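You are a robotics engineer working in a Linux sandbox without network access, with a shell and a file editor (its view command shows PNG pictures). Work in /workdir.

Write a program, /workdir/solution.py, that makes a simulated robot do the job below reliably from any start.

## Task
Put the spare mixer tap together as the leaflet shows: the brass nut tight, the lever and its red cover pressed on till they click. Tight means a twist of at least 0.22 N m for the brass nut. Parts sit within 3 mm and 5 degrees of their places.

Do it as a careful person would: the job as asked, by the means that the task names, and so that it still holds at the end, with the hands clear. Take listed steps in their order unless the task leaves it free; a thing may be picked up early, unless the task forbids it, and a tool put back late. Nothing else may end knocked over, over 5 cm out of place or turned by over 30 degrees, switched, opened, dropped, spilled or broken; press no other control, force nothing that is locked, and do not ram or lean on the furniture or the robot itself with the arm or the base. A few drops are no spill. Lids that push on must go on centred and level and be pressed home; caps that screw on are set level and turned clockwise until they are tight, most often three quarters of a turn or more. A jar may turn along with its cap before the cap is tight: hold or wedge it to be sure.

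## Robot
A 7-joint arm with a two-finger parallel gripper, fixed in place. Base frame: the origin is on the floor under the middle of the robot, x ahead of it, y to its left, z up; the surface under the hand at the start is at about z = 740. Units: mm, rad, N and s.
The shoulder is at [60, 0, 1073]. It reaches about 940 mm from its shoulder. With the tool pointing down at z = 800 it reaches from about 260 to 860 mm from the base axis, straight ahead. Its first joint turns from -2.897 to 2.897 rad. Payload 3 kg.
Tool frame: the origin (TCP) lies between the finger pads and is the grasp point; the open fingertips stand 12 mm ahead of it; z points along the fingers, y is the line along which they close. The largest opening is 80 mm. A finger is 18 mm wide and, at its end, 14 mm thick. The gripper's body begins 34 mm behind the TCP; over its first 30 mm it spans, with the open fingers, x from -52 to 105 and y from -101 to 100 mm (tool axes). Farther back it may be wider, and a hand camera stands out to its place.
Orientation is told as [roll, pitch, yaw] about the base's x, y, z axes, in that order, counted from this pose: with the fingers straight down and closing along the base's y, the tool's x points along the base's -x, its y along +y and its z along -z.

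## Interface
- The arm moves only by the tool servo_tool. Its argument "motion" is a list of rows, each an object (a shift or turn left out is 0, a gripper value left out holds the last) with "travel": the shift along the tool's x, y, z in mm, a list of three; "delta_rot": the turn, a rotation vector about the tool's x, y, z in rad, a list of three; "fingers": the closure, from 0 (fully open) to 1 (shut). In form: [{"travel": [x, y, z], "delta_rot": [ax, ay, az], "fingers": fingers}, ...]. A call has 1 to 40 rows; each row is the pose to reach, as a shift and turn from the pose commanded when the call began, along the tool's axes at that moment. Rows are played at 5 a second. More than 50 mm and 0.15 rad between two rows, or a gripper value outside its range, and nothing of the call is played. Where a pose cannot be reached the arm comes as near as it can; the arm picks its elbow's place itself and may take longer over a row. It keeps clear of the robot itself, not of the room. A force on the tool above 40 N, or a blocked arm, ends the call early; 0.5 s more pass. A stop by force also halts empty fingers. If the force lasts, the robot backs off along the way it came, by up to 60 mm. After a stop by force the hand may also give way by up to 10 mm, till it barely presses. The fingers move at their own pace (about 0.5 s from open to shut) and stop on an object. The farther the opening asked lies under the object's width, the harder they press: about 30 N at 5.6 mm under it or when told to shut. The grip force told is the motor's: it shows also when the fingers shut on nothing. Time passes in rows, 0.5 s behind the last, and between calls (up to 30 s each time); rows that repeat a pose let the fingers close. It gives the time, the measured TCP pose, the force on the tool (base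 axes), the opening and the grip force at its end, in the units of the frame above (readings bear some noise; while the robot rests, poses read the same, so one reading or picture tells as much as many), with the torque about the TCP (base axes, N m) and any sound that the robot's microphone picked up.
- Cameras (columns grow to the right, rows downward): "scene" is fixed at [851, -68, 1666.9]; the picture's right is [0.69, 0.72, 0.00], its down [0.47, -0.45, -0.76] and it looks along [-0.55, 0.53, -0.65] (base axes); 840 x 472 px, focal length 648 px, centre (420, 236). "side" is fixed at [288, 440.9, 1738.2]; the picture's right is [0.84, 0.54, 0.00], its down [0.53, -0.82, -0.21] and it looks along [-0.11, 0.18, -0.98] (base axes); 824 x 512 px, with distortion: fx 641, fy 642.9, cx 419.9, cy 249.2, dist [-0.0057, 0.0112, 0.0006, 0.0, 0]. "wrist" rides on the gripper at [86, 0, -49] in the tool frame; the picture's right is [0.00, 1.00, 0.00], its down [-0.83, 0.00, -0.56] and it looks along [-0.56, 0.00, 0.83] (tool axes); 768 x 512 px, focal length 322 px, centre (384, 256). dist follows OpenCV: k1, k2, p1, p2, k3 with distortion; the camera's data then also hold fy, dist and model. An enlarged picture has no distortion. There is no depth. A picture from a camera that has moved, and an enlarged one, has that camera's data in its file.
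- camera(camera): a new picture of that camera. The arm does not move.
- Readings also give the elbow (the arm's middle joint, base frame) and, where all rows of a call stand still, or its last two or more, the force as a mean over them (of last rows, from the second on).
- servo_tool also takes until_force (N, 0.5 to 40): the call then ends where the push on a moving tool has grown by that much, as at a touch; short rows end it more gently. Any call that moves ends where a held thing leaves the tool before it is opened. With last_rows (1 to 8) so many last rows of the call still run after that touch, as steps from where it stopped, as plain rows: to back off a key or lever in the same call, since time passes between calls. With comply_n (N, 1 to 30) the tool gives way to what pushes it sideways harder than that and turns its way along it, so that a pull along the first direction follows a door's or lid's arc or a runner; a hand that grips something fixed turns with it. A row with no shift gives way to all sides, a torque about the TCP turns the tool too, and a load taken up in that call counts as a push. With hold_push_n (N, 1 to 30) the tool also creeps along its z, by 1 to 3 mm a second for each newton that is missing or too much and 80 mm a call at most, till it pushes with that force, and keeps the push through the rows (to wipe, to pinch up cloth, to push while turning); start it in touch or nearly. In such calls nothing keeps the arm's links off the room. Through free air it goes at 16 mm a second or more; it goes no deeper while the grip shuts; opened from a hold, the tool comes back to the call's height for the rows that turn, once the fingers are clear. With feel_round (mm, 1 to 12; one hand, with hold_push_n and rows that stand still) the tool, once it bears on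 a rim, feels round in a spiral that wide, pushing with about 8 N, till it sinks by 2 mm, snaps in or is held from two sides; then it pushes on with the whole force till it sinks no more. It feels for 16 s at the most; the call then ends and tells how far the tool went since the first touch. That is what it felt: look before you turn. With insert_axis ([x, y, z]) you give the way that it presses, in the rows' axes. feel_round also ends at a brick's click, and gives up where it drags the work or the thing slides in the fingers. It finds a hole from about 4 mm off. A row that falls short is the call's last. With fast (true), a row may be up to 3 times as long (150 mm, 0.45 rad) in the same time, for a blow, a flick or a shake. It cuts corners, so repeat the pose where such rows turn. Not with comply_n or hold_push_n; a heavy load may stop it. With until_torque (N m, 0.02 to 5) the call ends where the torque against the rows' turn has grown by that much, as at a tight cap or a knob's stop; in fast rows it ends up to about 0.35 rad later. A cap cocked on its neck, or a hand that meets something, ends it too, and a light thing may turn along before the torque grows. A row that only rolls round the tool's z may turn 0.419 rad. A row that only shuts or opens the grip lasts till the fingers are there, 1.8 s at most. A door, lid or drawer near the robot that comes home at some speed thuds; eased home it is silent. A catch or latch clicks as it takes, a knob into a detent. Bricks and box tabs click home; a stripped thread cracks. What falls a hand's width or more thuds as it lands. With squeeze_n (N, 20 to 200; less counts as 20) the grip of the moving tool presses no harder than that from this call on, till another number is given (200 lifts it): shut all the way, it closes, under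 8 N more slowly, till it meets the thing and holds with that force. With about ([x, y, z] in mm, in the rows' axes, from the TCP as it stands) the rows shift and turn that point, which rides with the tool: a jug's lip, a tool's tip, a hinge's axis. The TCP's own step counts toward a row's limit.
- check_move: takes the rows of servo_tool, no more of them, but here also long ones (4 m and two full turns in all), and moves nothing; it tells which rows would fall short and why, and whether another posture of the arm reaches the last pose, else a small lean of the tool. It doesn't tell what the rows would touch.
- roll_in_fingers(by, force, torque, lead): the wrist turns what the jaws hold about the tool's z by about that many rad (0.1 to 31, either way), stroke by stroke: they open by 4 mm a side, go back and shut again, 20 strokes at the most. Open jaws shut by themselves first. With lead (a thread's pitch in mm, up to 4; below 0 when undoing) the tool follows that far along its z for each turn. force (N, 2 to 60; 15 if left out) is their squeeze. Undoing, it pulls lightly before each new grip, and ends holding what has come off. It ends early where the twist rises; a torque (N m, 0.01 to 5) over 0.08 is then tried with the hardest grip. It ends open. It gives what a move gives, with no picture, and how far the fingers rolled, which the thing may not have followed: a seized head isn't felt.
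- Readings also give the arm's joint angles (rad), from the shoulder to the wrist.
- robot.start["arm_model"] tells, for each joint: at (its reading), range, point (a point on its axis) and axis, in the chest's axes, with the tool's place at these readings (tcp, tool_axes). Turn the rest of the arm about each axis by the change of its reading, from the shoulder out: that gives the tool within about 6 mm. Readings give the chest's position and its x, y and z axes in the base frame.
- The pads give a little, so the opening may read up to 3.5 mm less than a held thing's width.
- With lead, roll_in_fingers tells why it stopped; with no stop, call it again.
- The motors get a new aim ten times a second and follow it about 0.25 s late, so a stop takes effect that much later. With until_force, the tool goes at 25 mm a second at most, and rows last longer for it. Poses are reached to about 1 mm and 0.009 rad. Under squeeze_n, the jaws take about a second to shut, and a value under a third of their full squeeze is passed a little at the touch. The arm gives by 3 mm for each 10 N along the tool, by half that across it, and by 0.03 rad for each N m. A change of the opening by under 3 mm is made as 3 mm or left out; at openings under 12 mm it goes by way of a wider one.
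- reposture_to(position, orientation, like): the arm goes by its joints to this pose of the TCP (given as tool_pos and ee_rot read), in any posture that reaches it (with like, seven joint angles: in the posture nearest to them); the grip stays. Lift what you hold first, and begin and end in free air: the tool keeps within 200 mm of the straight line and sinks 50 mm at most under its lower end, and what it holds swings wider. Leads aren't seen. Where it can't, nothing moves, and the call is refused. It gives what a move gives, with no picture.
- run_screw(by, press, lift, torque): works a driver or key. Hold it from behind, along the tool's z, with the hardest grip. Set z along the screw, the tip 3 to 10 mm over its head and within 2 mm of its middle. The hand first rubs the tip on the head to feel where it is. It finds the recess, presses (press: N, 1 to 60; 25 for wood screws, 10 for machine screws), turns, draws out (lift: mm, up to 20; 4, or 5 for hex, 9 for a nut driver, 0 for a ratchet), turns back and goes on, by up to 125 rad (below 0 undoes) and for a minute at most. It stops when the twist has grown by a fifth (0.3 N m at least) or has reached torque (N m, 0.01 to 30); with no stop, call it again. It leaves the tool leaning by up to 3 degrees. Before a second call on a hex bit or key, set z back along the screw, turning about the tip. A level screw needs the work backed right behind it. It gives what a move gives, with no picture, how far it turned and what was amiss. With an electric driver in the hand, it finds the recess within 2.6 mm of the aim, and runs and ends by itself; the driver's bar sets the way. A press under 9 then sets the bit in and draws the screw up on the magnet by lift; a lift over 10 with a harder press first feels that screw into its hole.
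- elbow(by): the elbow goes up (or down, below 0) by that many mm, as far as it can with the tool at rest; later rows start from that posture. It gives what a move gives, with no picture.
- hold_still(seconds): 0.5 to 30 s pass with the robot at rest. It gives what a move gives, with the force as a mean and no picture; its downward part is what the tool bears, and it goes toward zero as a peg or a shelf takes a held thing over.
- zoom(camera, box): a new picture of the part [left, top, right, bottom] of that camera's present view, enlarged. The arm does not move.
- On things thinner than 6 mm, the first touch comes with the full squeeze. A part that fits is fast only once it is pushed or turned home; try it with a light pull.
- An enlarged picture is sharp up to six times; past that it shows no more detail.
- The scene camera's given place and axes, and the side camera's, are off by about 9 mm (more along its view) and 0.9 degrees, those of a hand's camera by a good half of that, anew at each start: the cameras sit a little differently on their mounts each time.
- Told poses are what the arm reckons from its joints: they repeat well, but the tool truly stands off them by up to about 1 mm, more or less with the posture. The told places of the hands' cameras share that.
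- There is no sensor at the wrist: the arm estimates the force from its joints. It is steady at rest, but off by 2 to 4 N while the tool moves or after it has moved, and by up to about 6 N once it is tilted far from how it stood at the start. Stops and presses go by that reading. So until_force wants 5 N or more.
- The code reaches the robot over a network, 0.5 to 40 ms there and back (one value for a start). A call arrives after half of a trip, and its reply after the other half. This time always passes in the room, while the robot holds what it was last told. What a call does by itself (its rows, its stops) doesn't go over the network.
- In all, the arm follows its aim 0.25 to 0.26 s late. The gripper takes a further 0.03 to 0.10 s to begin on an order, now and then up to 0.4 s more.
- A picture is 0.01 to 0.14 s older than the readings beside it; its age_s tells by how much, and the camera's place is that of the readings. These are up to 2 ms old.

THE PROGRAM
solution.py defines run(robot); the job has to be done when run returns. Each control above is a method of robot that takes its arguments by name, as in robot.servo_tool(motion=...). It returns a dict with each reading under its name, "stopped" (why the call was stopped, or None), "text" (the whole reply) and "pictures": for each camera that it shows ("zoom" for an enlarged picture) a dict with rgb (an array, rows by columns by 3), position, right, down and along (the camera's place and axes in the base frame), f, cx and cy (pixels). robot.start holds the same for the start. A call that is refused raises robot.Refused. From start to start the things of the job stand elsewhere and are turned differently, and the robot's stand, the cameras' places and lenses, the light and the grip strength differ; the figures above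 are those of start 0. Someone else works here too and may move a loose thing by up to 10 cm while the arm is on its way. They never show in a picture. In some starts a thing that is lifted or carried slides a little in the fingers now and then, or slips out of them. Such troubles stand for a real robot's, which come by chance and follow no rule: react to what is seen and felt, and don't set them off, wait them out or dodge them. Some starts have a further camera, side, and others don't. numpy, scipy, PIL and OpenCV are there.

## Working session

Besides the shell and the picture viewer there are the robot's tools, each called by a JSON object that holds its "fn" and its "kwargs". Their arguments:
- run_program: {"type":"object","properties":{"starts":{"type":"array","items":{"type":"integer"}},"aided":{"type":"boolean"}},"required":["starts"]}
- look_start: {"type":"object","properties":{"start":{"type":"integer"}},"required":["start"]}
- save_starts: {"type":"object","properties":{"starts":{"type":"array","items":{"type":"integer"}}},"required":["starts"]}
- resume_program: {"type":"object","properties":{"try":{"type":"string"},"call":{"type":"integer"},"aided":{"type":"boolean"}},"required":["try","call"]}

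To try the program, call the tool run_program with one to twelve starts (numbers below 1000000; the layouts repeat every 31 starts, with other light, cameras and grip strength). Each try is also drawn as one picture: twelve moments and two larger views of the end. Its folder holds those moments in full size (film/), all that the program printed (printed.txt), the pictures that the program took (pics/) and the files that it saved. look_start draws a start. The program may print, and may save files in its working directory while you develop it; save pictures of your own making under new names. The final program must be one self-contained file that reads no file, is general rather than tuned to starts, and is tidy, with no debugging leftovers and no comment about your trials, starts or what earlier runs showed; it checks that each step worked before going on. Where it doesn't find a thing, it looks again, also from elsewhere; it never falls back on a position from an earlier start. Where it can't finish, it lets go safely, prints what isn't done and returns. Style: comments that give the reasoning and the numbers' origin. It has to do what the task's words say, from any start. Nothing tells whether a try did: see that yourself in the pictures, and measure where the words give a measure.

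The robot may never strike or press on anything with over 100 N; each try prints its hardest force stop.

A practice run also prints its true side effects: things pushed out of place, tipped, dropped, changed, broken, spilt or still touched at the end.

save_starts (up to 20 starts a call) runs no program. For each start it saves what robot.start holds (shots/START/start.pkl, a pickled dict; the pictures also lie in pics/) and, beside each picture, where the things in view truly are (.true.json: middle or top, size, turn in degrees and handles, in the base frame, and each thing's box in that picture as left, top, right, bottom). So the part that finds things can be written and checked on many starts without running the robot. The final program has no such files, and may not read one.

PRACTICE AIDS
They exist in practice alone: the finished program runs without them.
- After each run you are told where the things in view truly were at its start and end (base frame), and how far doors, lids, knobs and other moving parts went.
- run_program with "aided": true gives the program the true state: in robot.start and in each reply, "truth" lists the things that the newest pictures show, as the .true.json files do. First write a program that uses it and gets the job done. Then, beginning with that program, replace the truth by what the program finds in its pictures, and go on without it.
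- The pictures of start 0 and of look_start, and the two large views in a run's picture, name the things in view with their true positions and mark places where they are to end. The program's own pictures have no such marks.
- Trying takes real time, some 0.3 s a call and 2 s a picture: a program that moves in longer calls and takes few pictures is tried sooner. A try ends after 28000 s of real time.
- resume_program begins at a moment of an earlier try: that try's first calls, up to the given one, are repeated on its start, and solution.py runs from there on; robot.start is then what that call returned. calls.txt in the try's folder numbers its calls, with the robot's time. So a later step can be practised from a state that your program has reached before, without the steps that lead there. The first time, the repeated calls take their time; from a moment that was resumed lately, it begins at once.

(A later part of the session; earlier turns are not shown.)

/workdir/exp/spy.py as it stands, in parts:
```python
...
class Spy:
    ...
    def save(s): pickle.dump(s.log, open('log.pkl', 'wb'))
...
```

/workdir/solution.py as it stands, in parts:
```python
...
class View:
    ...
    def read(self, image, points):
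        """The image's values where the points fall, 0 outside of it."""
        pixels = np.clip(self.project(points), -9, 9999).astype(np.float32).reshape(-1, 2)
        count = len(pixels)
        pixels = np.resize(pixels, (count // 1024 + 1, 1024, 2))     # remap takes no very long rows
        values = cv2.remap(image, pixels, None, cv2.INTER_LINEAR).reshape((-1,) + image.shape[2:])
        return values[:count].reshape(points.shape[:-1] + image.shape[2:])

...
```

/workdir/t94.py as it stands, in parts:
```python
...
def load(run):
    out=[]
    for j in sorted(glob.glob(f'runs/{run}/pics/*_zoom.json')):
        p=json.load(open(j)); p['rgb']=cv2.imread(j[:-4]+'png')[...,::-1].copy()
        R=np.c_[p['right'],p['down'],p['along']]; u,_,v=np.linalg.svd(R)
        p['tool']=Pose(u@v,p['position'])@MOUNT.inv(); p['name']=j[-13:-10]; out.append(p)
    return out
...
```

{"fn": "resume_program", "kwargs": {"try": "050_start277", "call": 103}}

```text
start 277: the program ran to its end; ended at 197 s after 2 calls; force stops 0; side effects: none; picture: runs/051_start277/film.png
truly, at the start (base frame, mm): base seal middle [10.0, 535.0, 762.0], turned 9.0 degrees; plinth ring middle [471.0, 702.0, 747.0], turned 92.0 degrees; slip ring middle [-5.0, 624.0, 762.0], turned 9.0 degrees; swivel spout middle [-148.0, 461.0, 760.0], turned 120.0 degrees; slip ring middle [-19.0, 713.0, 762.0], turned 9.0 degrees; tap cartridge middle [288.0, 637.0, 774.0], turned 98.0 degrees; dome cover middle [383.0, 566.0, 758.0], turned 4.0 degrees; brass nut middle [457.0, 781.0, 748.0], turned 100.0 degrees; spare tap lever middle [228.0, 787.0, 758.0], turned 69.0 degrees; screw cover middle [226.0, 524.0, 746.0], turned 163.0 degrees; tap parts board middle [-49.0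, 617.0, 766.0], turned 9.0 degrees; rail knob middle [-195.0, 628.0, 752.0], turned 0.0 degrees; rail knob middle [-255.0, 628.0, 752.0], turned 0.0 degrees
truly, at the end (base frame, mm): base seal middle [180.0, 668.0, 754.0], turned -1.0 degrees; plinth ring middle [180.0, 668.0, 764.0], turned 112.0 degrees; slip ring middle [181.0, 668.0, 773.0], turned -8.0 degrees; swivel spout middle [-148.0, 461.0, 760.0], turned 120.0 degrees; slip ring middle [-19.0, 713.0, 762.0], turned 9.0 degrees; tap cartridge middle [288.0, 637.0, 774.0], turned 98.0 degrees; dome cover middle [383.0, 566.0, 758.0], turned 4.0 degrees; brass nut middle [457.0, 781.0, 748.0], turned 100.0 degrees; spare tap lever middle [228.0, 787.0, 758.0], turned 69.0 degrees; screw cover middle [226.0, 524.0, 746.0], turned 163.0 degrees; tap parts board middle [-49.0, 617.0, 766.0], turned 9.0 degrees; rail knob middle [-195.0, 628.0, 752.0], turned 0.0 degrees; cutlery pot middle [-225.0, 723.0, 787.0], turned 0.0 degrees; rail knob middle [-255.0, 628.0, 752.0], turned 0.0 degrees; cloth rail middle [-385.0, 808.0, 747.0], turned 0.0 degrees; rack base middle [-460.0, 673.0, 755.0], turned 0.0 degrees
clock: 196.6
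tool_pos: [-101.6, 605.3, 886.4]
ee_rot: [-0.311, 0.012, 0.81]
wrist_force: [1.3, 0.7, -1.4]
wrist_torque: [-0.32, 0.31, 0.14]
gripper_width: 72.4
gripper_force: 0.0
joint angles: [1.97, 0.609, -0.122, 1.646, -0.079, 1.168, 1.091]
elbow: [-27.9, 232.1, 1285.0]
joints allow a turn about the tool's z of: [0.349, -5.061]
chest position: [-0.1, -0.1, 1073.1]
chest axes: [[1.0, 0.0002, 0.0001], [-0.0002, 1.0, 0.0], [-0.0001, 0.0, 1.0]]
stops so far: 1
stopped in row 10: the arm was blocked (arm near the robot's body); the commanded pose is now the measured one
```

```bash
cd /workdir && cp bak/final_d.py solution.py; ls runs/051*/pics; python - <<'E'
import cv2,glob,numpy as np
a=[cv2.imread(f) for f in sorted(glob.glob('/workdir/runs/051*/pics/*.png'))]
a=[cv2.resize(i,(900,int(900*i.shape[0]/i.shape[1]))) for i in a]
cv2.imwrite('/tmp/a.png',np.vstack(a))
E
```

```text
125_wrist.json
125_wrist.png
126_scene.json
126_scene.png
```

View /tmp/a.png

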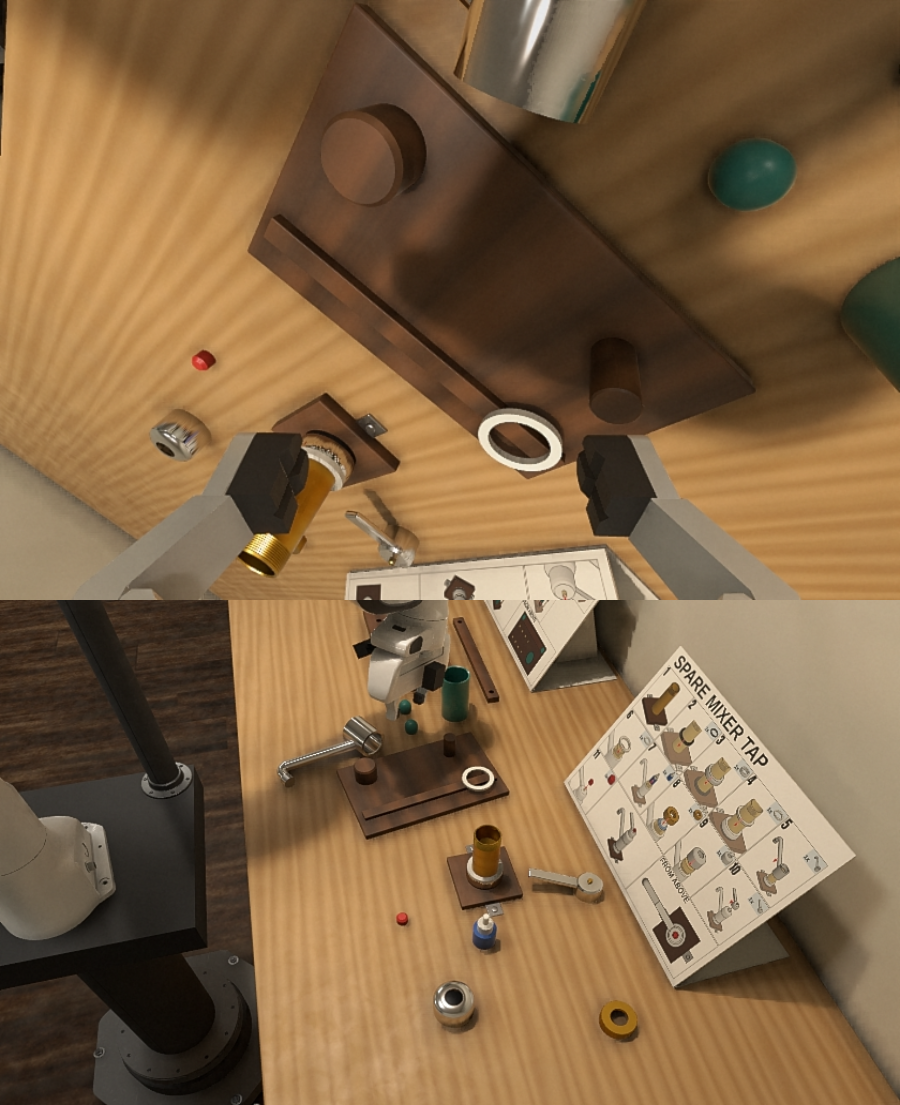

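```bash
cd /workdir && cmp solution.py bak/final_d.py && diff bak/final_c.py solution.py; awk 'length>120' solution.py | wc -l; grep -n "DBG\|Spy\|open(\|pickle\|VERBOSE\|\.both" solution.py
```

```text
14c14
< from scipy.ndimage import gaussian_filter1d, maximum_filter
---
> from scipy.ndimage import gaussian_filter, gaussian_filter1d, maximum_filter
645,646c645,646
< def calibrate(views, finger_view, body):
<     """Finds the camera's true place on the gripper together with the tap body's pose.
---
> def calibrate(views, finger_view, post):
>     """Gives the camera's true place on the gripper, the tap body's pose, and whether both are sure.
653c653
<     spread = np.array([6, 6, 9, 0.008, 0.008, 0.008, 10, 10, 1.5, 0.1])
---
>     spread, body = np.array([6, 6, 9, 0.008, 0.008, 0.008, 10, 10, 1.5, 0.1]), standing(post, 0)
670c670
<     body = fit(views, BODY, body, [8, 8, 1, 0, 0, 0.1], reach=14)[0]
---
>     body = fit(views, BODY, plate_pose(views, post), [5, 5, 1, 0, 0, 0.08], reach=10)[0]
672c672,675
<     return mount, body, quality
---
>     # A true match finds 0.7 of the edges or more, a false one about 0.35. But the post matches however the body is
>     # turned, so the plate is judged by itself too: about 0.65 of its edges match, and 0.3 if it is 0.07 rad off.
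>     plate = [c.matched(0.8)[c.points[:, 2] < body.t[2] + 11] for c in (gather(v, BODY, body, 2) for v in views)]
>     return mount, body, quality > 0.55 and np.concatenate(plate).mean() > 0.45
690,697c693,707
< def plate_yaw(views, post):
<     """How the plate is turned, by its dark corners and its two metal tabs. Its y points away from the robot."""
<     yaws = bearing(post) + np.linspace(-np.pi, 0, 61)
<     corners = list(itertools.product((-43, 43), (-43, 43), [PLATE_TOP]))
<     tabs = list(itertools.product((-66, -58, 58, 66), (-7, 7), [2]))
<     score = sum(shared_likeness(views, stuff, np.stack([standing(post, y)(points) for y in yaws])).mean(1)
<                 for stuff, points in (('dark', corners), ('chrome', tabs)))
<     return yaws[np.argmax(gaussian_filter1d(score, 1.5))]
---
> def plate_pose(views, post):
>     """The body's pose near a first guess of the post, which may be 20 off. Its y points away from the robot.
> 
>     The plate's turn shows only round its true place, so both are sought together.
>     """
>     ticks, yaws = np.arange(-30, 31, 3.0), bearing(post) + np.linspace(-np.pi, 0, 61)
>     spots = post + np.stack(np.meshgrid(ticks, ticks, [0], indexing='ij'), -1)
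>     corners = list(itertools.product((-44, 44), (-44, 44), [PLATE_TOP]))
>     tabs = list(itertools.product((-67, -57, 57, 67), (-8, 8), [2]))
>     score = 0
>     for stuff, points in (('dark', corners), ('chrome', tabs), ('brass', ring(8) * 18 + Z * POST_TOP)):
>         turned = np.stack([np.array(points) @ turn(Z * yaw).T for yaw in yaws])
>         score = score + shared_likeness(views, stuff, spots[..., None, :] + turned).mean(-1)
>     row, column, k = np.unravel_index(np.argmax(gaussian_filter(score, 1.2)), score.shape)
>     return standing(spots[row, column, 0], yaws[k])
1648,1649c1658,1659
<             mount, tap, quality = calibrate(views, fingers, standing(post, plate_yaw(views, post)))
<             if quality > 0.55:      # a true match finds 0.7 of the edges or more, a false one about 0.35
---
>             mount, tap, sure = calibrate(views, fingers, post)
>             if sure:
0
```

{"fn": "run_program", "kwargs": {"starts": [285,286,287,288,289,290,291,292,293,294]}}

```text
start 285: the program ran to its end; ended at 770 s after 378 calls; force stops 0; side effects: none; picture: runs/052_start285/film.png
truly, at the start (base frame, mm): base seal middle [83.0, 575.0, 762.0], turned -4.0 degrees; plinth ring middle [306.0, 482.0, 747.0], turned -133.0 degrees; slip ring middle [89.0, 665.0, 762.0], turned -4.0 degrees; swivel spout middle [296.0, 476.0, 771.0], turned 172.0 degrees; slip ring middle [96.0, 754.0, 762.0], turned -4.0 degrees; tap cartridge middle [416.0, 721.0, 774.0], turned 47.0 degrees; dome cover middle [329.0, 371.0, 758.0], turned 129.0 degrees; brass nut middle [213.0, 727.0, 748.0], turned -105.0 degrees; spare tap lever middle [435.0, 588.0, 758.0], turned 7.0 degrees; screw cover middle [526.0, 713.0, 746.0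], turned 141.0 degrees
truly, at the end (base frame, mm): base seal middle [231.0, 617.0, 754.0], turned -23.0 degrees; plinth ring middle [230.0, 618.0, 764.0], turned -129.0 degrees; slip ring middle [230.0, 618.0, 774.0], turned -20.0 degrees; swivel spout middle [156.0, 618.0, 819.0], turned 0.0 degrees; slip ring middle [230.0, 618.0, 835.0], turned -19.0 degrees; tap cartridge middle [230.0, 617.0, 859.0], turned 55.0 degrees; dome cover middle [230.0, 618.0, 856.0], turned 152.0 degrees; brass nut middle [230.0, 618.0, 855.0], turned 67.0 degrees; spare tap lever middle [193.0, 617.0, 895.0], turned 0.0 degrees; screw cover middle [230.0, 617.0, 908.0], turned 155.0 degrees; tap parts board middle [45.0, 668.0, 766.0], turned -4.0 degrees; tap leaflet middle [270.0, 936.0, 873.0], turned 0.0 degrees
Trying again, as the fingers didn't get hold of the plinth ring.
The brass nut holds a twist of 0.43 N m.
The tap is put together: the brass nut is tight, and the lever and its cover have clicked.

start 286: the program ran to its end; ended at 639 s after 308 calls; force stops 0; side effects: none; picture: runs/052_start286/film.png
truly, at the start (base frame, mm): base seal middle [310.0, 495.0, 762.0], turned -32.0 degrees; plinth ring middle [724.0, 373.0, 747.0], turned 129.0 degrees; slip ring middle [358.0, 571.0, 762.0], turned -32.0 degrees; swivel spout middle [246.0, 581.0, 786.0], turned 76.0 degrees; slip ring middle [406.0, 647.0, 762.0], turned -32.0 degrees; tap cartridge middle [562.0, 193.0, 774.0], turned -18.0 degrees; dome cover middle [650.0, 454.0, 758.0], turned -67.0 degrees; brass nut middle [580.0, 565.0, 748.0], turned 67.0 degrees; spare tap lever middle [568.0, 352.0, 758.0], turned 116.0 degrees; screw cover middle [772.0, 465.0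, 746.0], turned 113.0 degrees; tap parts board middle [320.0, 595.0, 766.0], turned -32.0 degrees; rail knob middle [165.0, 723.0, 752.0], turned -45.0 degrees
truly, at the end (base frame, mm): base seal middle [458.0, 487.0, 754.0], turned -139.0 degrees; plinth ring middle [458.0, 486.0, 764.0], turned 138.0 degrees; slip ring middle [459.0, 486.0, 774.0], turned -169.0 degrees; swivel spout middle [406.0, 539.0, 819.0], turned -45.0 degrees; slip ring middle [458.0, 487.0, 835.0], turned 169.0 degrees; tap cartridge middle [458.0, 486.0, 859.0], turned 9.0 degrees; dome cover middle [458.0, 487.0, 856.0], turned -54.0 degrees; brass nut middle [458.0, 486.0, 855.0], turned 35.0 degrees; spare tap lever middle [432.0, 513.0, 895.0], turned -45.0 degrees; screw cover middle [458.0, 486.0, 908.0], turned 132.0 degrees; tap parts board middle [320.0, 595.0, 766.0], turned -32.0 degrees; tap leaflet middle [684.0, 712.0, 873.0], turned -45.0 degrees
Trying again, as the fingers didn't get hold of the plinth ring.
The brass nut holds a twist of 0.56 N m.
The tap is put together: the brass nut is tight, and the lever and its cover have clicked.

start 287: the program ran to its end; ended at 668 s after 339 calls; force stops 0; side effects: none; picture: runs/052_start287/film.png
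truly, at the start (base frame, mm): base seal middle [57.0, 564.0, 762.0], turned 7.0 degrees; plinth ring middle [188.0, 516.0, 747.0], turned -81.0 degrees; slip ring middle [46.0, 654.0, 762.0], turned 7.0 degrees; swivel spout middle [-120.0, 689.0, 773.0], turned -85.0 degrees; slip ring middle [35.0, 743.0, 762.0], turned 7.0 degrees; tap cartridge middle [389.0, 628.0, 774.0], turned 129.0 degrees; dome cover middle [386.0, 530.0, 758.0], turned -126.0 degrees; brass nut middle [302.0, 733.0, 748.0], turned -108.0 degrees; spare tap lever middle [270.0, 534.0, 758.0], turned 92.0 degrees; screw cover middle [292.0, 795.0, 746.0], turned 94.0 degrees; tap parts board middle [1.0, 648.0, 766.0], turned 7.0 degrees; rail knob middle [-195.0, 628.0, 752.0], turned 0.0 degrees; rail knob middle [-255.0, 628.0, 752.0], turned 0.0 degrees; cutlery pot middle [-225.0, 723.0, 787.0], turned 0.0 degrees
truly, at the end (base frame, mm): base seal middle [181.0, 668.0, 754.0], turned 3.0 degrees; plinth ring middle [180.0, 669.0, 764.0], turned -76.0 degrees; slip ring middle [180.0, 668.0, 774.0], turned 26.0 degrees; swivel spout middle [106.0, 668.0, 819.0], turned 0.0 degrees; slip ring middle [180.0, 668.0, 835.0], turned -175.0 degrees; tap cartridge middle [180.0, 668.0, 859.0], turned 164.0 degrees; dome cover middle [180.0, 668.0, 856.0], turned -109.0 degrees; brass nut middle [180.0, 668.0, 855.0], turned -128.0 degrees; spare tap lever middle [142.0, 668.0, 895.0], turned 0.0 degrees; screw cover middle [180.0, 668.0, 908.0], turned 103.0 degrees; tap parts board middle [2.0, 648.0, 766.0], turned 7.0 degrees; tap leaflet middle [118.0, 952.0, 873.0], turned 1.0 degrees
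Trying again, as the cartridge slipped in the fingers.
The brass nut holds a twist of 0.47 N m.
Trying again, as the red cover slipped in the fingers.
The tap is put together: the brass nut is tight, and the lever and its cover have clicked.

start 288: the program ran to its end; ended at 620 s after 297 calls; force stops 0; side effects: none; picture: runs/052_start288/film.png
truly, at the start (base frame, mm): base seal middle [26.0, 540.0, 762.0], turned -7.0 degrees; plinth ring middle [355.0, 763.0, 747.0], turned 138.0 degrees; slip ring middle [37.0, 629.0, 762.0], turned -7.0 degrees; swivel spout middle [-55.0, 624.0, 797.0], turned -97.0 degrees; slip ring middle [48.0, 719.0, 762.0], turned -7.0 degrees; tap cartridge middle [147.0, 704.0, 774.0], turned -174.0 degrees; dome cover middle [258.0, 765.0, 758.0], turned -64.0 degrees; brass nut middle [200.0, 472.0, 748.0], turned -168.0 degrees; spare tap lever middle [458.0, 633.0, 758.0], turned 97.0 degrees; screw cover middle [539.0, 727.0, 746.0], turned -26.0 degrees; rail knob middle [-205.0, 578.0, 752.0], turned 0.0 degrees; rail knob middle [-145.0, 578.0, 752.0], turned 0.0 degrees
truly, at the end (base frame, mm): base seal middle [230.0, 618.0, 754.0], turned -114.0 degrees; plinth ring middle [230.0, 618.0, 764.0], turned 145.0 degrees; slip ring middle [231.0, 618.0, 774.0], turned -91.0 degrees; swivel spout middle [156.0, 618.0, 819.0], turned 0.0 degrees; slip ring middle [230.0, 618.0, 835.0], turned -74.0 degrees; tap cartridge middle [230.0, 618.0, 859.0], turned -9.0 degrees; dome cover middle [230.0, 618.0, 856.0], turned -87.0 degrees; brass nut middle [230.0, 618.0, 855.0], turned 172.0 degrees; spare tap lever middle [192.0, 618.0, 895.0], turned 0.0 degrees; screw cover middle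 [230.0, 618.0, 908.0], turned -19.0 degrees; tap leaflet middle [230.0, 937.0, 873.0], turned 0.0 degrees; tap parts board middle [-8.0, 635.0, 766.0], turned -7.0 degrees
The brass nut holds a twist of 0.45 N m.
The tap is put together: the brass nut is tight, and the lever and its cover have clicked.

start 289: the program ran to its end; ended at 634 s after 310 calls; force stops 0; side effects: none; picture: runs/052_start289/film.png
truly, at the start (base frame, mm): base seal middle [96.0, 583.0, 762.0], turned -9.0 degrees; plinth ring middle [479.0, 674.0, 747.0], turned 3.0 degrees; slip ring middle [110.0, 672.0, 762.0], turned -9.0 degrees; swivel spout middle [-20.0, 625.0, 779.0], turned 74.0 degrees; slip ring middle [123.0, 761.0, 762.0], turned -9.0 degrees; tap cartridge middle [273.0, 832.0, 774.0], turned -85.0 degrees; dome cover middle [381.0, 735.0, 758.0], turned -157.0 degrees; brass nut middle [601.0, 563.0, 748.0], turned -6.0 degrees; spare tap lever middle [254.0, 539.0, 758.0], turned -43.0 degrees; screw cover middle [201.0, 837.0, 746.0], turned -63.0 degrees
truly, at the end (base frame, mm): base seal middle [280.0, 667.0, 755.0], turned -22.0 degrees; plinth ring middle [280.0, 668.0, 764.0], turned 15.0 degrees; slip ring middle [280.0, 667.0, 774.0], turned -65.0 degrees; swivel spout middle [206.0, 668.0, 819.0], turned 0.0 degrees; slip ring middle [280.0, 669.0, 835.0], turned 168.0 degrees; tap cartridge middle [280.0, 668.0, 859.0], turned -89.0 degrees; dome cover middle [279.0, 668.0, 856.0], turned -154.0 degrees; brass nut middle [280.0, 668.0, 855.0], turned 0.0 degrees; spare tap lever middle [242.0, 667.0, 895.0], turned 1.0 degrees; screw cover middle [280.0, 668.0, 908.0], turned -74.0 degrees; tap parts board middle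 [65.0, 679.0, 766.0], turned -9.0 degrees; tap leaflet middle [280.0, 987.0, 873.0], turned 0.0 degrees
Trying again, as the dome cover isn't where it was.
The brass nut holds a twist of 0.50 N m.
The tap is put together: the brass nut is tight, and the lever and its cover have clicked.

start 290: the program ran to its end; ended at 540 s after 276 calls; force stops 0; side effects: none; picture: runs/052_start290/film.png
truly, at the start (base frame, mm): base seal middle [351.0, 474.0, 762.0], turned -48.0 degrees; plinth ring middle [795.0, 196.0, 747.0], turned -152.0 degrees; slip ring middle [418.0, 534.0, 762.0], turned -48.0 degrees; swivel spout middle [293.0, 601.0, 779.0], turned 29.0 degrees; slip ring middle [485.0, 594.0, 762.0], turned -48.0 degrees; tap cartridge middle [412.0, 327.0, 774.0], turned -123.0 degrees; dome cover middle [646.0, 356.0, 758.0], turned -142.0 degrees; brass nut middle [492.0, 271.0, 748.0], turned 104.0 degrees; spare tap lever middle [742.0, 317.0, 758.0], turned 62.0 degrees; screw cover middle [606.0, 461.0, 746.0], turned 143.0 degrees
truly, at the end (base frame, mm): base seal middle [529.0, 415.0, 754.0], turned -67.0 degrees; plinth ring middle [529.0, 416.0, 764.0], turned -125.0 degrees; slip ring middle [529.0, 415.0, 774.0], turned -82.0 degrees; swivel spout middle [477.0, 468.0, 819.0], turned -45.0 degrees; slip ring middle [529.0, 416.0, 835.0], turned 143.0 degrees; tap cartridge middle [529.0, 416.0, 859.0], turned -126.0 degrees; dome cover middle [529.0, 416.0, 856.0], turned -124.0 degrees; brass nut middle [529.0, 416.0, 855.0], turned 91.0 degrees; spare tap lever middle [502.0, 442.0, 895.0], turned -45.0 degrees; screw cover middle [529.0, 416.0, 908.0], turned 147.0 degrees; tap leaflet middle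 [681.0, 660.0, 873.0], turned -50.0 degrees; tap parts board middle [388.0, 568.0, 766.0], turned -48.0 degrees
The brass nut holds a twist of 0.64 N m.
The tap is put together: the brass nut is tight, and the lever and its cover have clicked.

start 291: the program ran to its end; ended at 672 s after 323 calls; force stops 0; side effects: none; picture: runs/052_start291/film.png
truly, at the start (base frame, mm): base seal middle [-2.0, 526.0, 762.0], turned -8.0 degrees; plinth ring middle [331.0, 434.0, 747.0], turned -31.0 degrees; slip ring middle [11.0, 615.0, 762.0], turned -8.0 degrees; swivel spout middle [-155.0, 545.0, 760.0], turned 122.0 degrees; slip ring middle [23.0, 704.0, 762.0], turned -8.0 degrees; tap cartridge middle [242.0, 730.0, 774.0], turned -107.0 degrees; dome cover middle [486.0, 596.0, 758.0], turned 133.0 degrees; brass nut middle [335.0, 606.0, 748.0], turned 152.0 degrees; spare tap lever middle [180.0, 508.0, 758.0], turned 16.0 degrees; screw cover middle [324.0, 777.0, 746.0], turned -19.0 degrees; rail knob middle [-216.0, 540.0, 752.0], turned -14.0 degrees; rail knob middle [-255.0, 578.0, 752.0], turned 0.0 degrees
truly, at the end (base frame, mm): base seal middle [180.0, 618.0, 754.0], turned -27.0 degrees; plinth ring middle [180.0, 617.0, 764.0], turned -12.0 degrees; slip ring middle [181.0, 618.0, 774.0], turned -27.0 degrees; swivel spout middle [106.0, 618.0, 819.0], turned 0.0 degrees; slip ring middle [179.0, 618.0, 835.0], turned 176.0 degrees; tap cartridge middle [180.0, 618.0, 859.0], turned -126.0 degrees; dome cover middle [180.0, 618.0, 856.0], turned 160.0 degrees; brass nut middle [180.0, 618.0, 855.0], turned 139.0 degrees; spare tap lever middle [142.0, 617.0, 895.0], turned 1.0 degrees; screw cover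 middle [180.0, 618.0, 908.0], turned -23.0 degrees; tap leaflet middle [60.0, 888.0, 873.0], turned 3.0 degrees; tap parts board middle [-38.0, 620.0, 766.0], turned -8.0 degrees
Trying again, as the red cover slipped in the fingers.
The brass nut holds a twist of 0.37 N m.
The tap is put together: the brass nut is tight, and the lever and its cover have clicked.

start 292: the program ran to its end; ended at 671 s after 340 calls; force stops 0; side effects: none; picture: runs/052_start292/film.png
truly, at the start (base frame, mm): base seal middle [285.0, 604.0, 762.0], turned -55.0 degrees; plinth ring middle [591.0, 466.0, 747.0], turned -125.0 degrees; slip ring middle [358.0, 656.0, 762.0], turned -55.0 degrees; swivel spout middle [300.0, 847.0, 760.0], turned -135.0 degrees; slip ring middle [432.0, 708.0, 762.0], turned -55.0 degrees; tap cartridge middle [691.0, 270.0, 774.0], turned 14.0 degrees; dome cover middle [408.0, 335.0, 758.0], turned -34.0 degrees; brass nut middle [553.0, 573.0, 748.0], turned 130.0 degrees; spare tap lever middle [752.0, 358.0, 758.0], turned -5.0 degrees; screw cover middle [432.0, 260.0, 746.0], turned -38.0 degrees
truly, at the end (base frame, mm): base seal middle [458.0, 487.0, 754.0], turned -75.0 degrees; plinth ring middle [457.0, 487.0, 764.0], turned -111.0 degrees; slip ring middle [459.0, 487.0, 774.0], turned -72.0 degrees; swivel spout middle [406.0, 539.0, 819.0], turned -45.0 degrees; slip ring middle [458.0, 487.0, 835.0], turned -64.0 degrees; tap cartridge middle [459.0, 486.0, 859.0], turned 42.0 degrees; dome cover middle [458.0, 487.0, 856.0], turned -29.0 degrees; brass nut middle [458.0, 486.0, 855.0], turned 85.0 degrees; spare tap lever middle [432.0, 513.0, 895.0], turned -44.0 degrees; screw cover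 middle [459.0, 486.0, 908.0], turned -25.0 degrees; tap leaflet middle [684.0, 712.0, 873.0], turned -45.0 degrees; tap parts board middle [333.0, 693.0, 766.0], turned -55.0 degrees
The brass nut holds a twist of 0.36 N m.
The tap is put together: the brass nut is tight, and the lever and its cover have clicked.

start 293: the program ran to its end; ended at 599 s after 294 calls; force stops 0; side effects: none; picture: runs/052_start293/film.png
truly, at the start (base frame, mm): base seal middle [565.0, 104.0, 762.0], turned -93.0 degrees; plinth ring middle [732.0, -129.0, 747.0], turned 90.0 degrees; slip ring middle [655.0, 100.0, 762.0], turned -93.0 degrees; swivel spout middle [699.0, 236.0, 779.0], turned -145.0 degrees; slip ring middle [745.0, 95.0, 762.0], turned -93.0 degrees; tap cartridge middle [603.0, -301.0, 774.0], turned -113.0 degrees; dome cover middle [751.0, -1.0, 758.0], turned 87.0 degrees; brass nut middle [693.0, -292.0, 748.0], turned -61.0 degrees; spare tap lever middle [902.0, -251.0, 758.0], turned 153.0 degrees; screw cover middle [511.0, -120.0, 746.0], turned 170.0 degrees
truly, at the end (base frame, mm): base seal middle [617.0, -30.0, 754.0], turned -112.0 degrees; plinth ring middle [618.0, -30.0, 764.0], turned 94.0 degrees; slip ring middle [618.0, -31.0, 774.0], turned 129.0 degrees; swivel spout middle [618.0, 44.0, 819.0], turned -90.0 degrees; slip ring middle [618.0, -29.0, 835.0], turned -132.0 degrees; tap cartridge middle [618.0, -30.0, 859.0], turned -85.0 degrees; dome cover middle [618.0, -30.0, 856.0], turned -89.0 degrees; brass nut middle [618.0, -30.0, 855.0], turned -59.0 degrees; spare tap lever middle [617.0, 8.0, 895.0], turned -89.0 degrees; screw cover middle [618.0, -30.0, 908.0], turned -179.0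 degrees; tap parts board middle [657.0, 145.0, 766.0], turned -93.0 degrees; tap leaflet middle [927.0, 40.0, 873.0], turned -89.0 degrees
The brass nut holds a twist of 0.45 N m.
Trying again, as the dome cover isn't where it was.
The tap is put together: the brass nut is tight, and the lever and its cover have clicked.

start 294: the program ran to its end; ended at 650 s after 311 calls; force stops 0; side effects: none; picture: runs/052_start294/film.png
truly, at the start (base frame, mm): base seal middle [433.0, 482.0, 762.0], turned -43.0 degrees; plinth ring middle [699.0, 257.0, 747.0], turned 125.0 degrees; slip ring middle [494.0, 548.0, 762.0], turned -43.0 degrees; swivel spout middle [428.0, 331.0, 771.0], turned -65.0 degrees; slip ring middle [556.0, 614.0, 762.0], turned -43.0 degrees; tap cartridge middle [632.0, 471.0, 774.0], turned -133.0 degrees; dome cover middle [611.0, 133.0, 758.0], turned -101.0 degrees; brass nut middle [719.0, 378.0, 748.0], turned -67.0 degrees; spare tap lever middle [842.0, 205.0, 758.0], turned 52.0 degrees; screw cover middle [721.0, 465.0, 746.0], turned -46.0 degrees
truly, at the end (base frame, mm): base seal middle [564.0, 381.0, 754.0], turned -66.0 degrees; plinth ring middle [565.0, 381.0, 764.0], turned 150.0 degrees; slip ring middle [565.0, 380.0, 774.0], turned -59.0 degrees; swivel spout middle [512.0, 433.0, 819.0], turned -45.0 degrees; slip ring middle [564.0, 381.0, 835.0], turned -59.0 degrees; tap cartridge middle [564.0, 380.0, 859.0], turned 68.0 degrees; dome cover middle [564.0, 381.0, 856.0], turned -79.0 degrees; brass nut middle [564.0, 380.0, 855.0], turned -83.0 degrees; spare tap lever middle [537.0, 406.0, 895.0], turned -44.0 degrees; screw cover middle [564.0, 380.0, 908.0], turned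 -46.0 degrees; tap parts board middle [461.0, 579.0, 766.0], turned -43.0 degrees; tap leaflet middle [790.0, 606.0, 873.0], turned -45.0 degrees
Trying again, as the plinth ring slipped in the fingers.
The brass nut holds a twist of 0.49 N m.
The tap is put together: the brass nut is tight, and the lever and its cover have clicked.
```

```bash
cd /workdir; cmp solution.py bak/final_d.py && python - <<'E'
from PIL import Image
import glob
o=Image.new('RGB',(4*450,3*300))
for k,s in enumerate(range(285,295)):
    i=Image.open(f'runs/052_start{s}/film.png'); W,H=i.size
    o.paste(i.crop((660,H-400,1260,H)).resize((450,300)),(450*(k%4),300*(k//4)))
o.save('/tmp/a.png')
E
for s in 285 286; do awk '{printf "%s:%s:%s ", $1,$2,substr($4,1,4)}' runs/052_start$s/calls.txt | fold -w 220 | sed -n 2,9p; echo; done; sed -n 1,30p solution.py
```

```text
9:30.1:zoom 20:31.4:serv 21:31.5:zoom 22:65.2:serv 23:65.3:zoom 24:66.7:serv 25:69.6:serv 26:70.5:serv 27:71.5:serv 28:72.8:serv 29:74.8:serv 30:78.3:serv 31:78.4:zoom 32:79.4:serv 33:80.4:serv 34:82.3:serv 35:83.4:serv 
36:84.7:serv 37:86.8:serv 38:86.9:zoom 39:93.3:serv 40:93.3:zoom 41:94.8:serv 42:97.7:serv 43:98.7:serv 44:99.6:serv 45:100.6:serv 46:101.9:serv 47:103.8:serv 48:106.4:serv 49:109.2:serv 50:110.7:serv 51:111.9:serv 52:11
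2.8:serv 53:114.2:serv 54:116.3:serv 55:119.8:serv 56:119.8:zoom 57:121.2:serv 58:124.2:serv 59:125.1:serv 60:126.0:serv 61:127.0:serv 62:127.9:serv 63:129.5:serv 64:131.6:serv 65:133.2:serv 66:134.1:serv 67:141.3:serv 6
8:141.3:zoom 69:143.5:serv 70:143.5:zoom 71:146.3:serv 72:146.3:zoom 73:148.5:serv 74:148.5:zoom 75:150.5:serv 76:151.7:elbo 77:151.7:zoom 78:153.9:serv 79:154.0:zoom 80:184.9:serv 81:184.9:zoom 82:187.7:serv 83:187.8:zo
om 84:201.0:serv 85:201.0:zoom 86:202.4:serv 87:205.3:serv 88:206.2:serv 89:207.2:serv 90:208.1:serv 91:209.1:serv 92:210.4:serv 93:212.4:serv 94:215.7:serv 95:218.5:serv 96:220.7:serv 97:221.6:serv 98:223.0:serv 99:225.
1:serv 100:227.1:serv 101:227.2:zoom 102:228.5:serv 103:231.5:serv 104:232.4:serv 105:233.7:serv 106:235.7:serv 107:240.2:serv 108:240.3:zoom 109:241.6:serv 110:242.5:serv 111:243.4:serv 112:244.4:serv 113:245.3:serv 114
:247.9:serv 115:250.8:serv 116:252.2:serv 117:254.1:serv 118:254.1:zoom 119:256.8:serv 120:256.8:zoom 121:258.2:serv 122:261.2:serv 123:262.1:serv 124:263.1:serv 125:264.0:serv 126:264.9:serv 127:266.3:serv 128:268.2:ser
v 129:271.8:serv 130:271.8:zoom 131:273.1:serv 132:274.1:serv 133:275.0:serv 134:276.0:serv 135:276.9:serv 136:279.4:serv 137:282.2:serv 138:283.5:serv 139:285.7:serv 140:285.7:zoom 141:292.6:serv 142:292.6:zoom 143:293.

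9:29.3:serv 20:29.4:zoom 21:61.7:serv 22:61.7:zoom 23:63.1:serv 24:66.1:serv 25:67.0:serv 26:68.4:serv 27:70.3:serv 28:75.7:serv 29:75.7:zoom 30:76.8:serv 31:77.7:serv 32:78.7:serv 33:81.1:serv 34:82.1:serv 35:83.8:serv 
36:86.0:serv 37:86.0:zoom 38:90.2:serv 39:90.3:zoom 40:91.7:serv 41:94.6:serv 42:95.5:serv 43:97.3:serv 44:99.4:serv 45:101.0:serv 46:101.9:serv 47:105.9:serv 48:105.9:zoom 49:108.1:serv 50:108.1:zoom 51:110.9:serv 52:11
0.9:zoom 53:113.1:serv 54:113.1:zoom 55:115.1:serv 56:115.1:zoom 57:117.3:serv 58:117.3:zoom 59:151.7:serv 60:151.7:zoom 61:154.5:serv 62:154.5:zoom 63:166.7:serv 64:166.8:zoom 65:168.2:serv 66:171.1:serv 67:172.0:serv 6
8:173.4:serv 69:175.3:serv 70:179.3:serv 71:179.3:zoom 72:180.6:serv 73:181.5:serv 74:182.5:serv 75:183.4:serv 76:184.3:serv 77:186.9:serv 78:189.8:serv 79:191.2:serv 80:193.1:serv 81:193.1:zoom 82:199.0:serv 83:200.0:el
bo 84:200.0:zoom 85:202.0:serv 86:204.9:serv 87:205.9:serv 88:206.8:serv 89:207.8:serv 90:208.7:serv 91:210.1:serv 92:212.0:serv 93:218.6:serv 94:218.6:zoom 95:219.7:serv 96:220.6:serv 97:221.6:serv 98:222.5:serv 99:223.
4:serv 100:226.0:serv 101:228.7:serv 102:230.1:serv 103:232.2:serv 104:232.2:zoom 105:240.1:serv 106:241.4:serv 107:241.5:zoom 108:242.8:serv 109:245.7:serv 110:246.7:serv 111:247.6:serv 112:248.9:serv 113:250.9:serv 114
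:255.2:serv 115:258.0:serv 116:259.1:serv 117:260.1:serv 118:261.4:serv 119:263.6:serv 120:269.5:serv 121:270.8:elbo 122:270.8:zoom 123:272.3:serv 124:275.2:serv 125:276.1:serv 126:277.5:serv 127:279.4:serv 128:285.6:ser
v 129:285.6:zoom 130:286.7:serv 131:287.6:serv 132:288.6:serv 133:291.1:serv 134:296.1:serv 135:297.4:serv 136:299.6:serv 137:299.6:zoom 138:303.7:serv 139:303.7:zoom 140:305.1:serv 141:308.1:serv 142:309.0:serv 143:309.

"""Puts the spare mixer tap together as its leaflet shows.

All measuring is done with the hand camera. Colours tell roughly where a part is; the edges of a model of
the part then tell its pose to a fraction of a millimetre. Lengths are in mm, angles in rad, forces in N.
"""
import copy
import functools
import heapq
import itertools
from collections import namedtuple

import cv2
import numpy as np
from scipy.ndimage import gaussian_filter, gaussian_filter1d, maximum_filter
from scipy.spatial import cKDTree
from scipy.spatial.transform import Rotation
from scipy.stats import norm, qmc

TABLE = 740.0                       # height of the bench, as the task gives it
X, Y, Z = np.eye(3)
TURNS = np.array(sorted(range(-8, 8), key=abs)) * np.pi / 8       # all round, the smallest first


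class Trouble(Exception):
    """A step did not work out; the text says what."""


class Stuck(Exception):
    """A step did not work out, and trying it again would do no good."""
```

View /tmp/a.png

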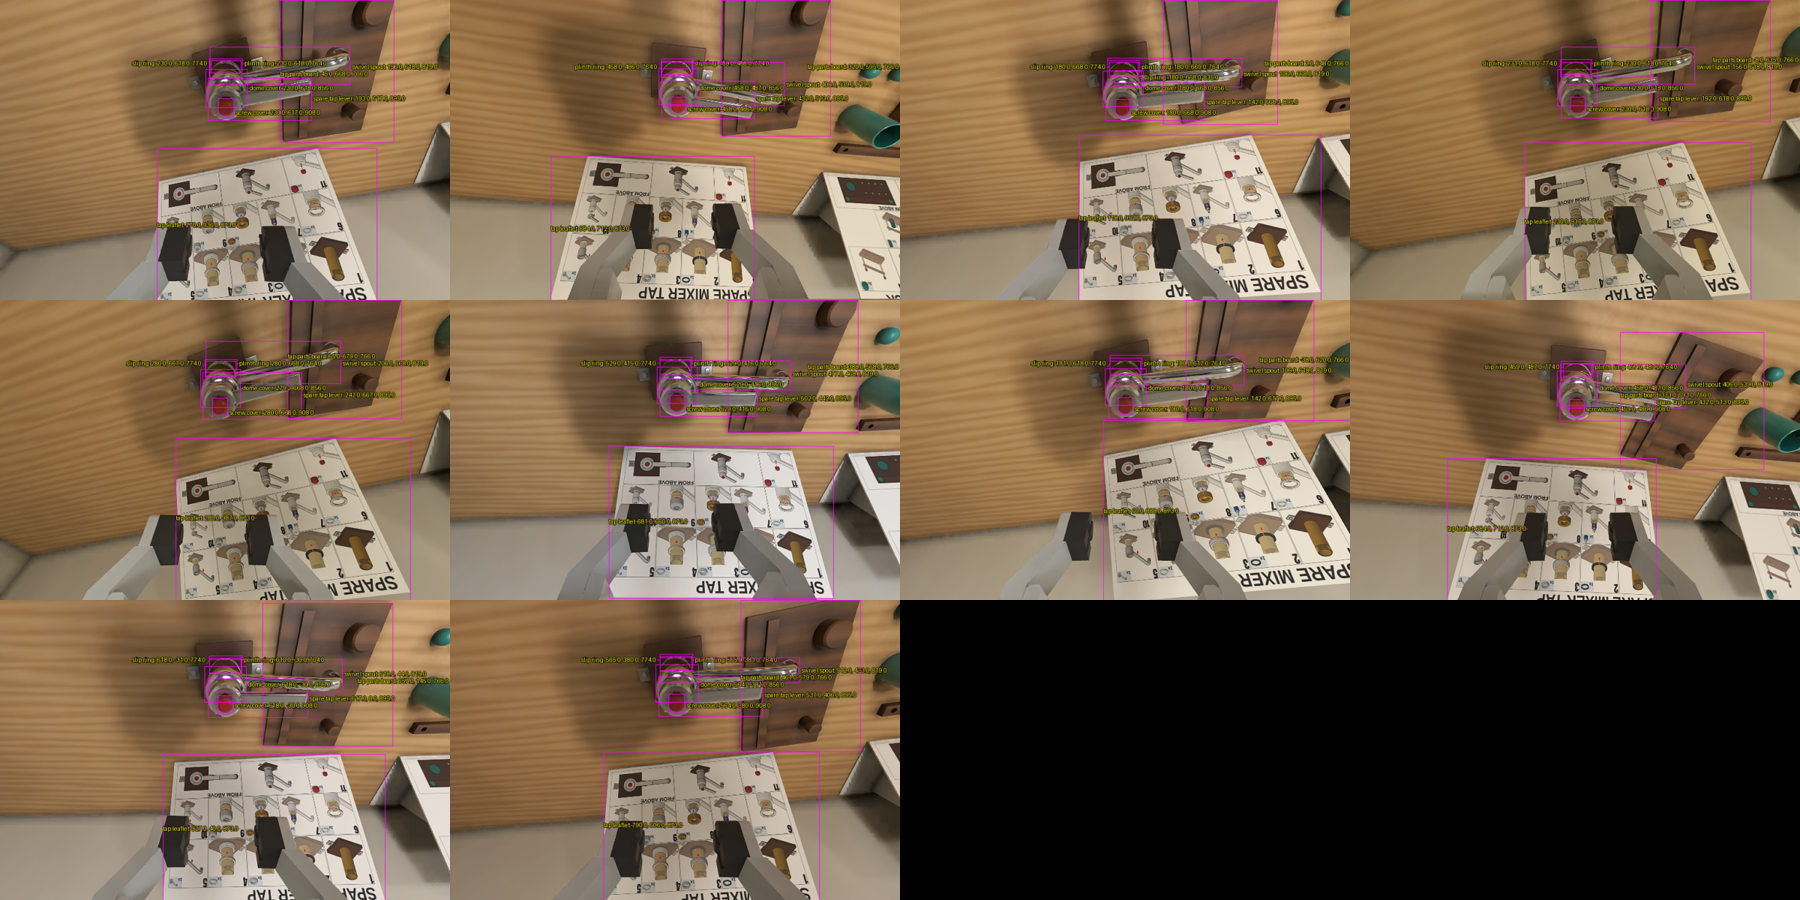

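```bash
cd /workdir && export OMP_NUM_THREADS=1 && cat > /tmp/q.py <<'E'
import os; os.chdir('/workdir')
exec(open('t94.py').read().split("if __name__")[0])
for run in ('052_start285','052_start286'):
    P=load(run); print(run,[(p['name'],p['tool'].t.round().tolist()) for p in P[10:28] if p['tool'].t[2]<870])
E
python /tmp/q.py; python -c "import ast;ast.parse(open('/workdir/solution.py').read())" && cmp solution.py bak/final_d.py && cmp solution.py runs/052_start294/solution.py && echo same-as-validated; grep -n -i "trial\|earlier run\|start [0-9]\|debug" solution.py
```

```text
052_start285 [('029', [57.0, 575.0, 835.0]), ('050', [230.0, 493.0, 845.0]), ('070', [305.0, 483.0, 814.0]), ('105', [224.0, 488.0, 815.0]), ('123', [477.0, 431.0, 814.0]), ('144', [88.0, 665.0, 829.0])]
052_start286 [('027', [302.0, 473.0, 834.0]), ('048', [725.0, 374.0, 815.0]), ('079', [650.0, 370.0, 815.0]), ('102', [358.0, 571.0, 830.0])]
same-as-validated
```

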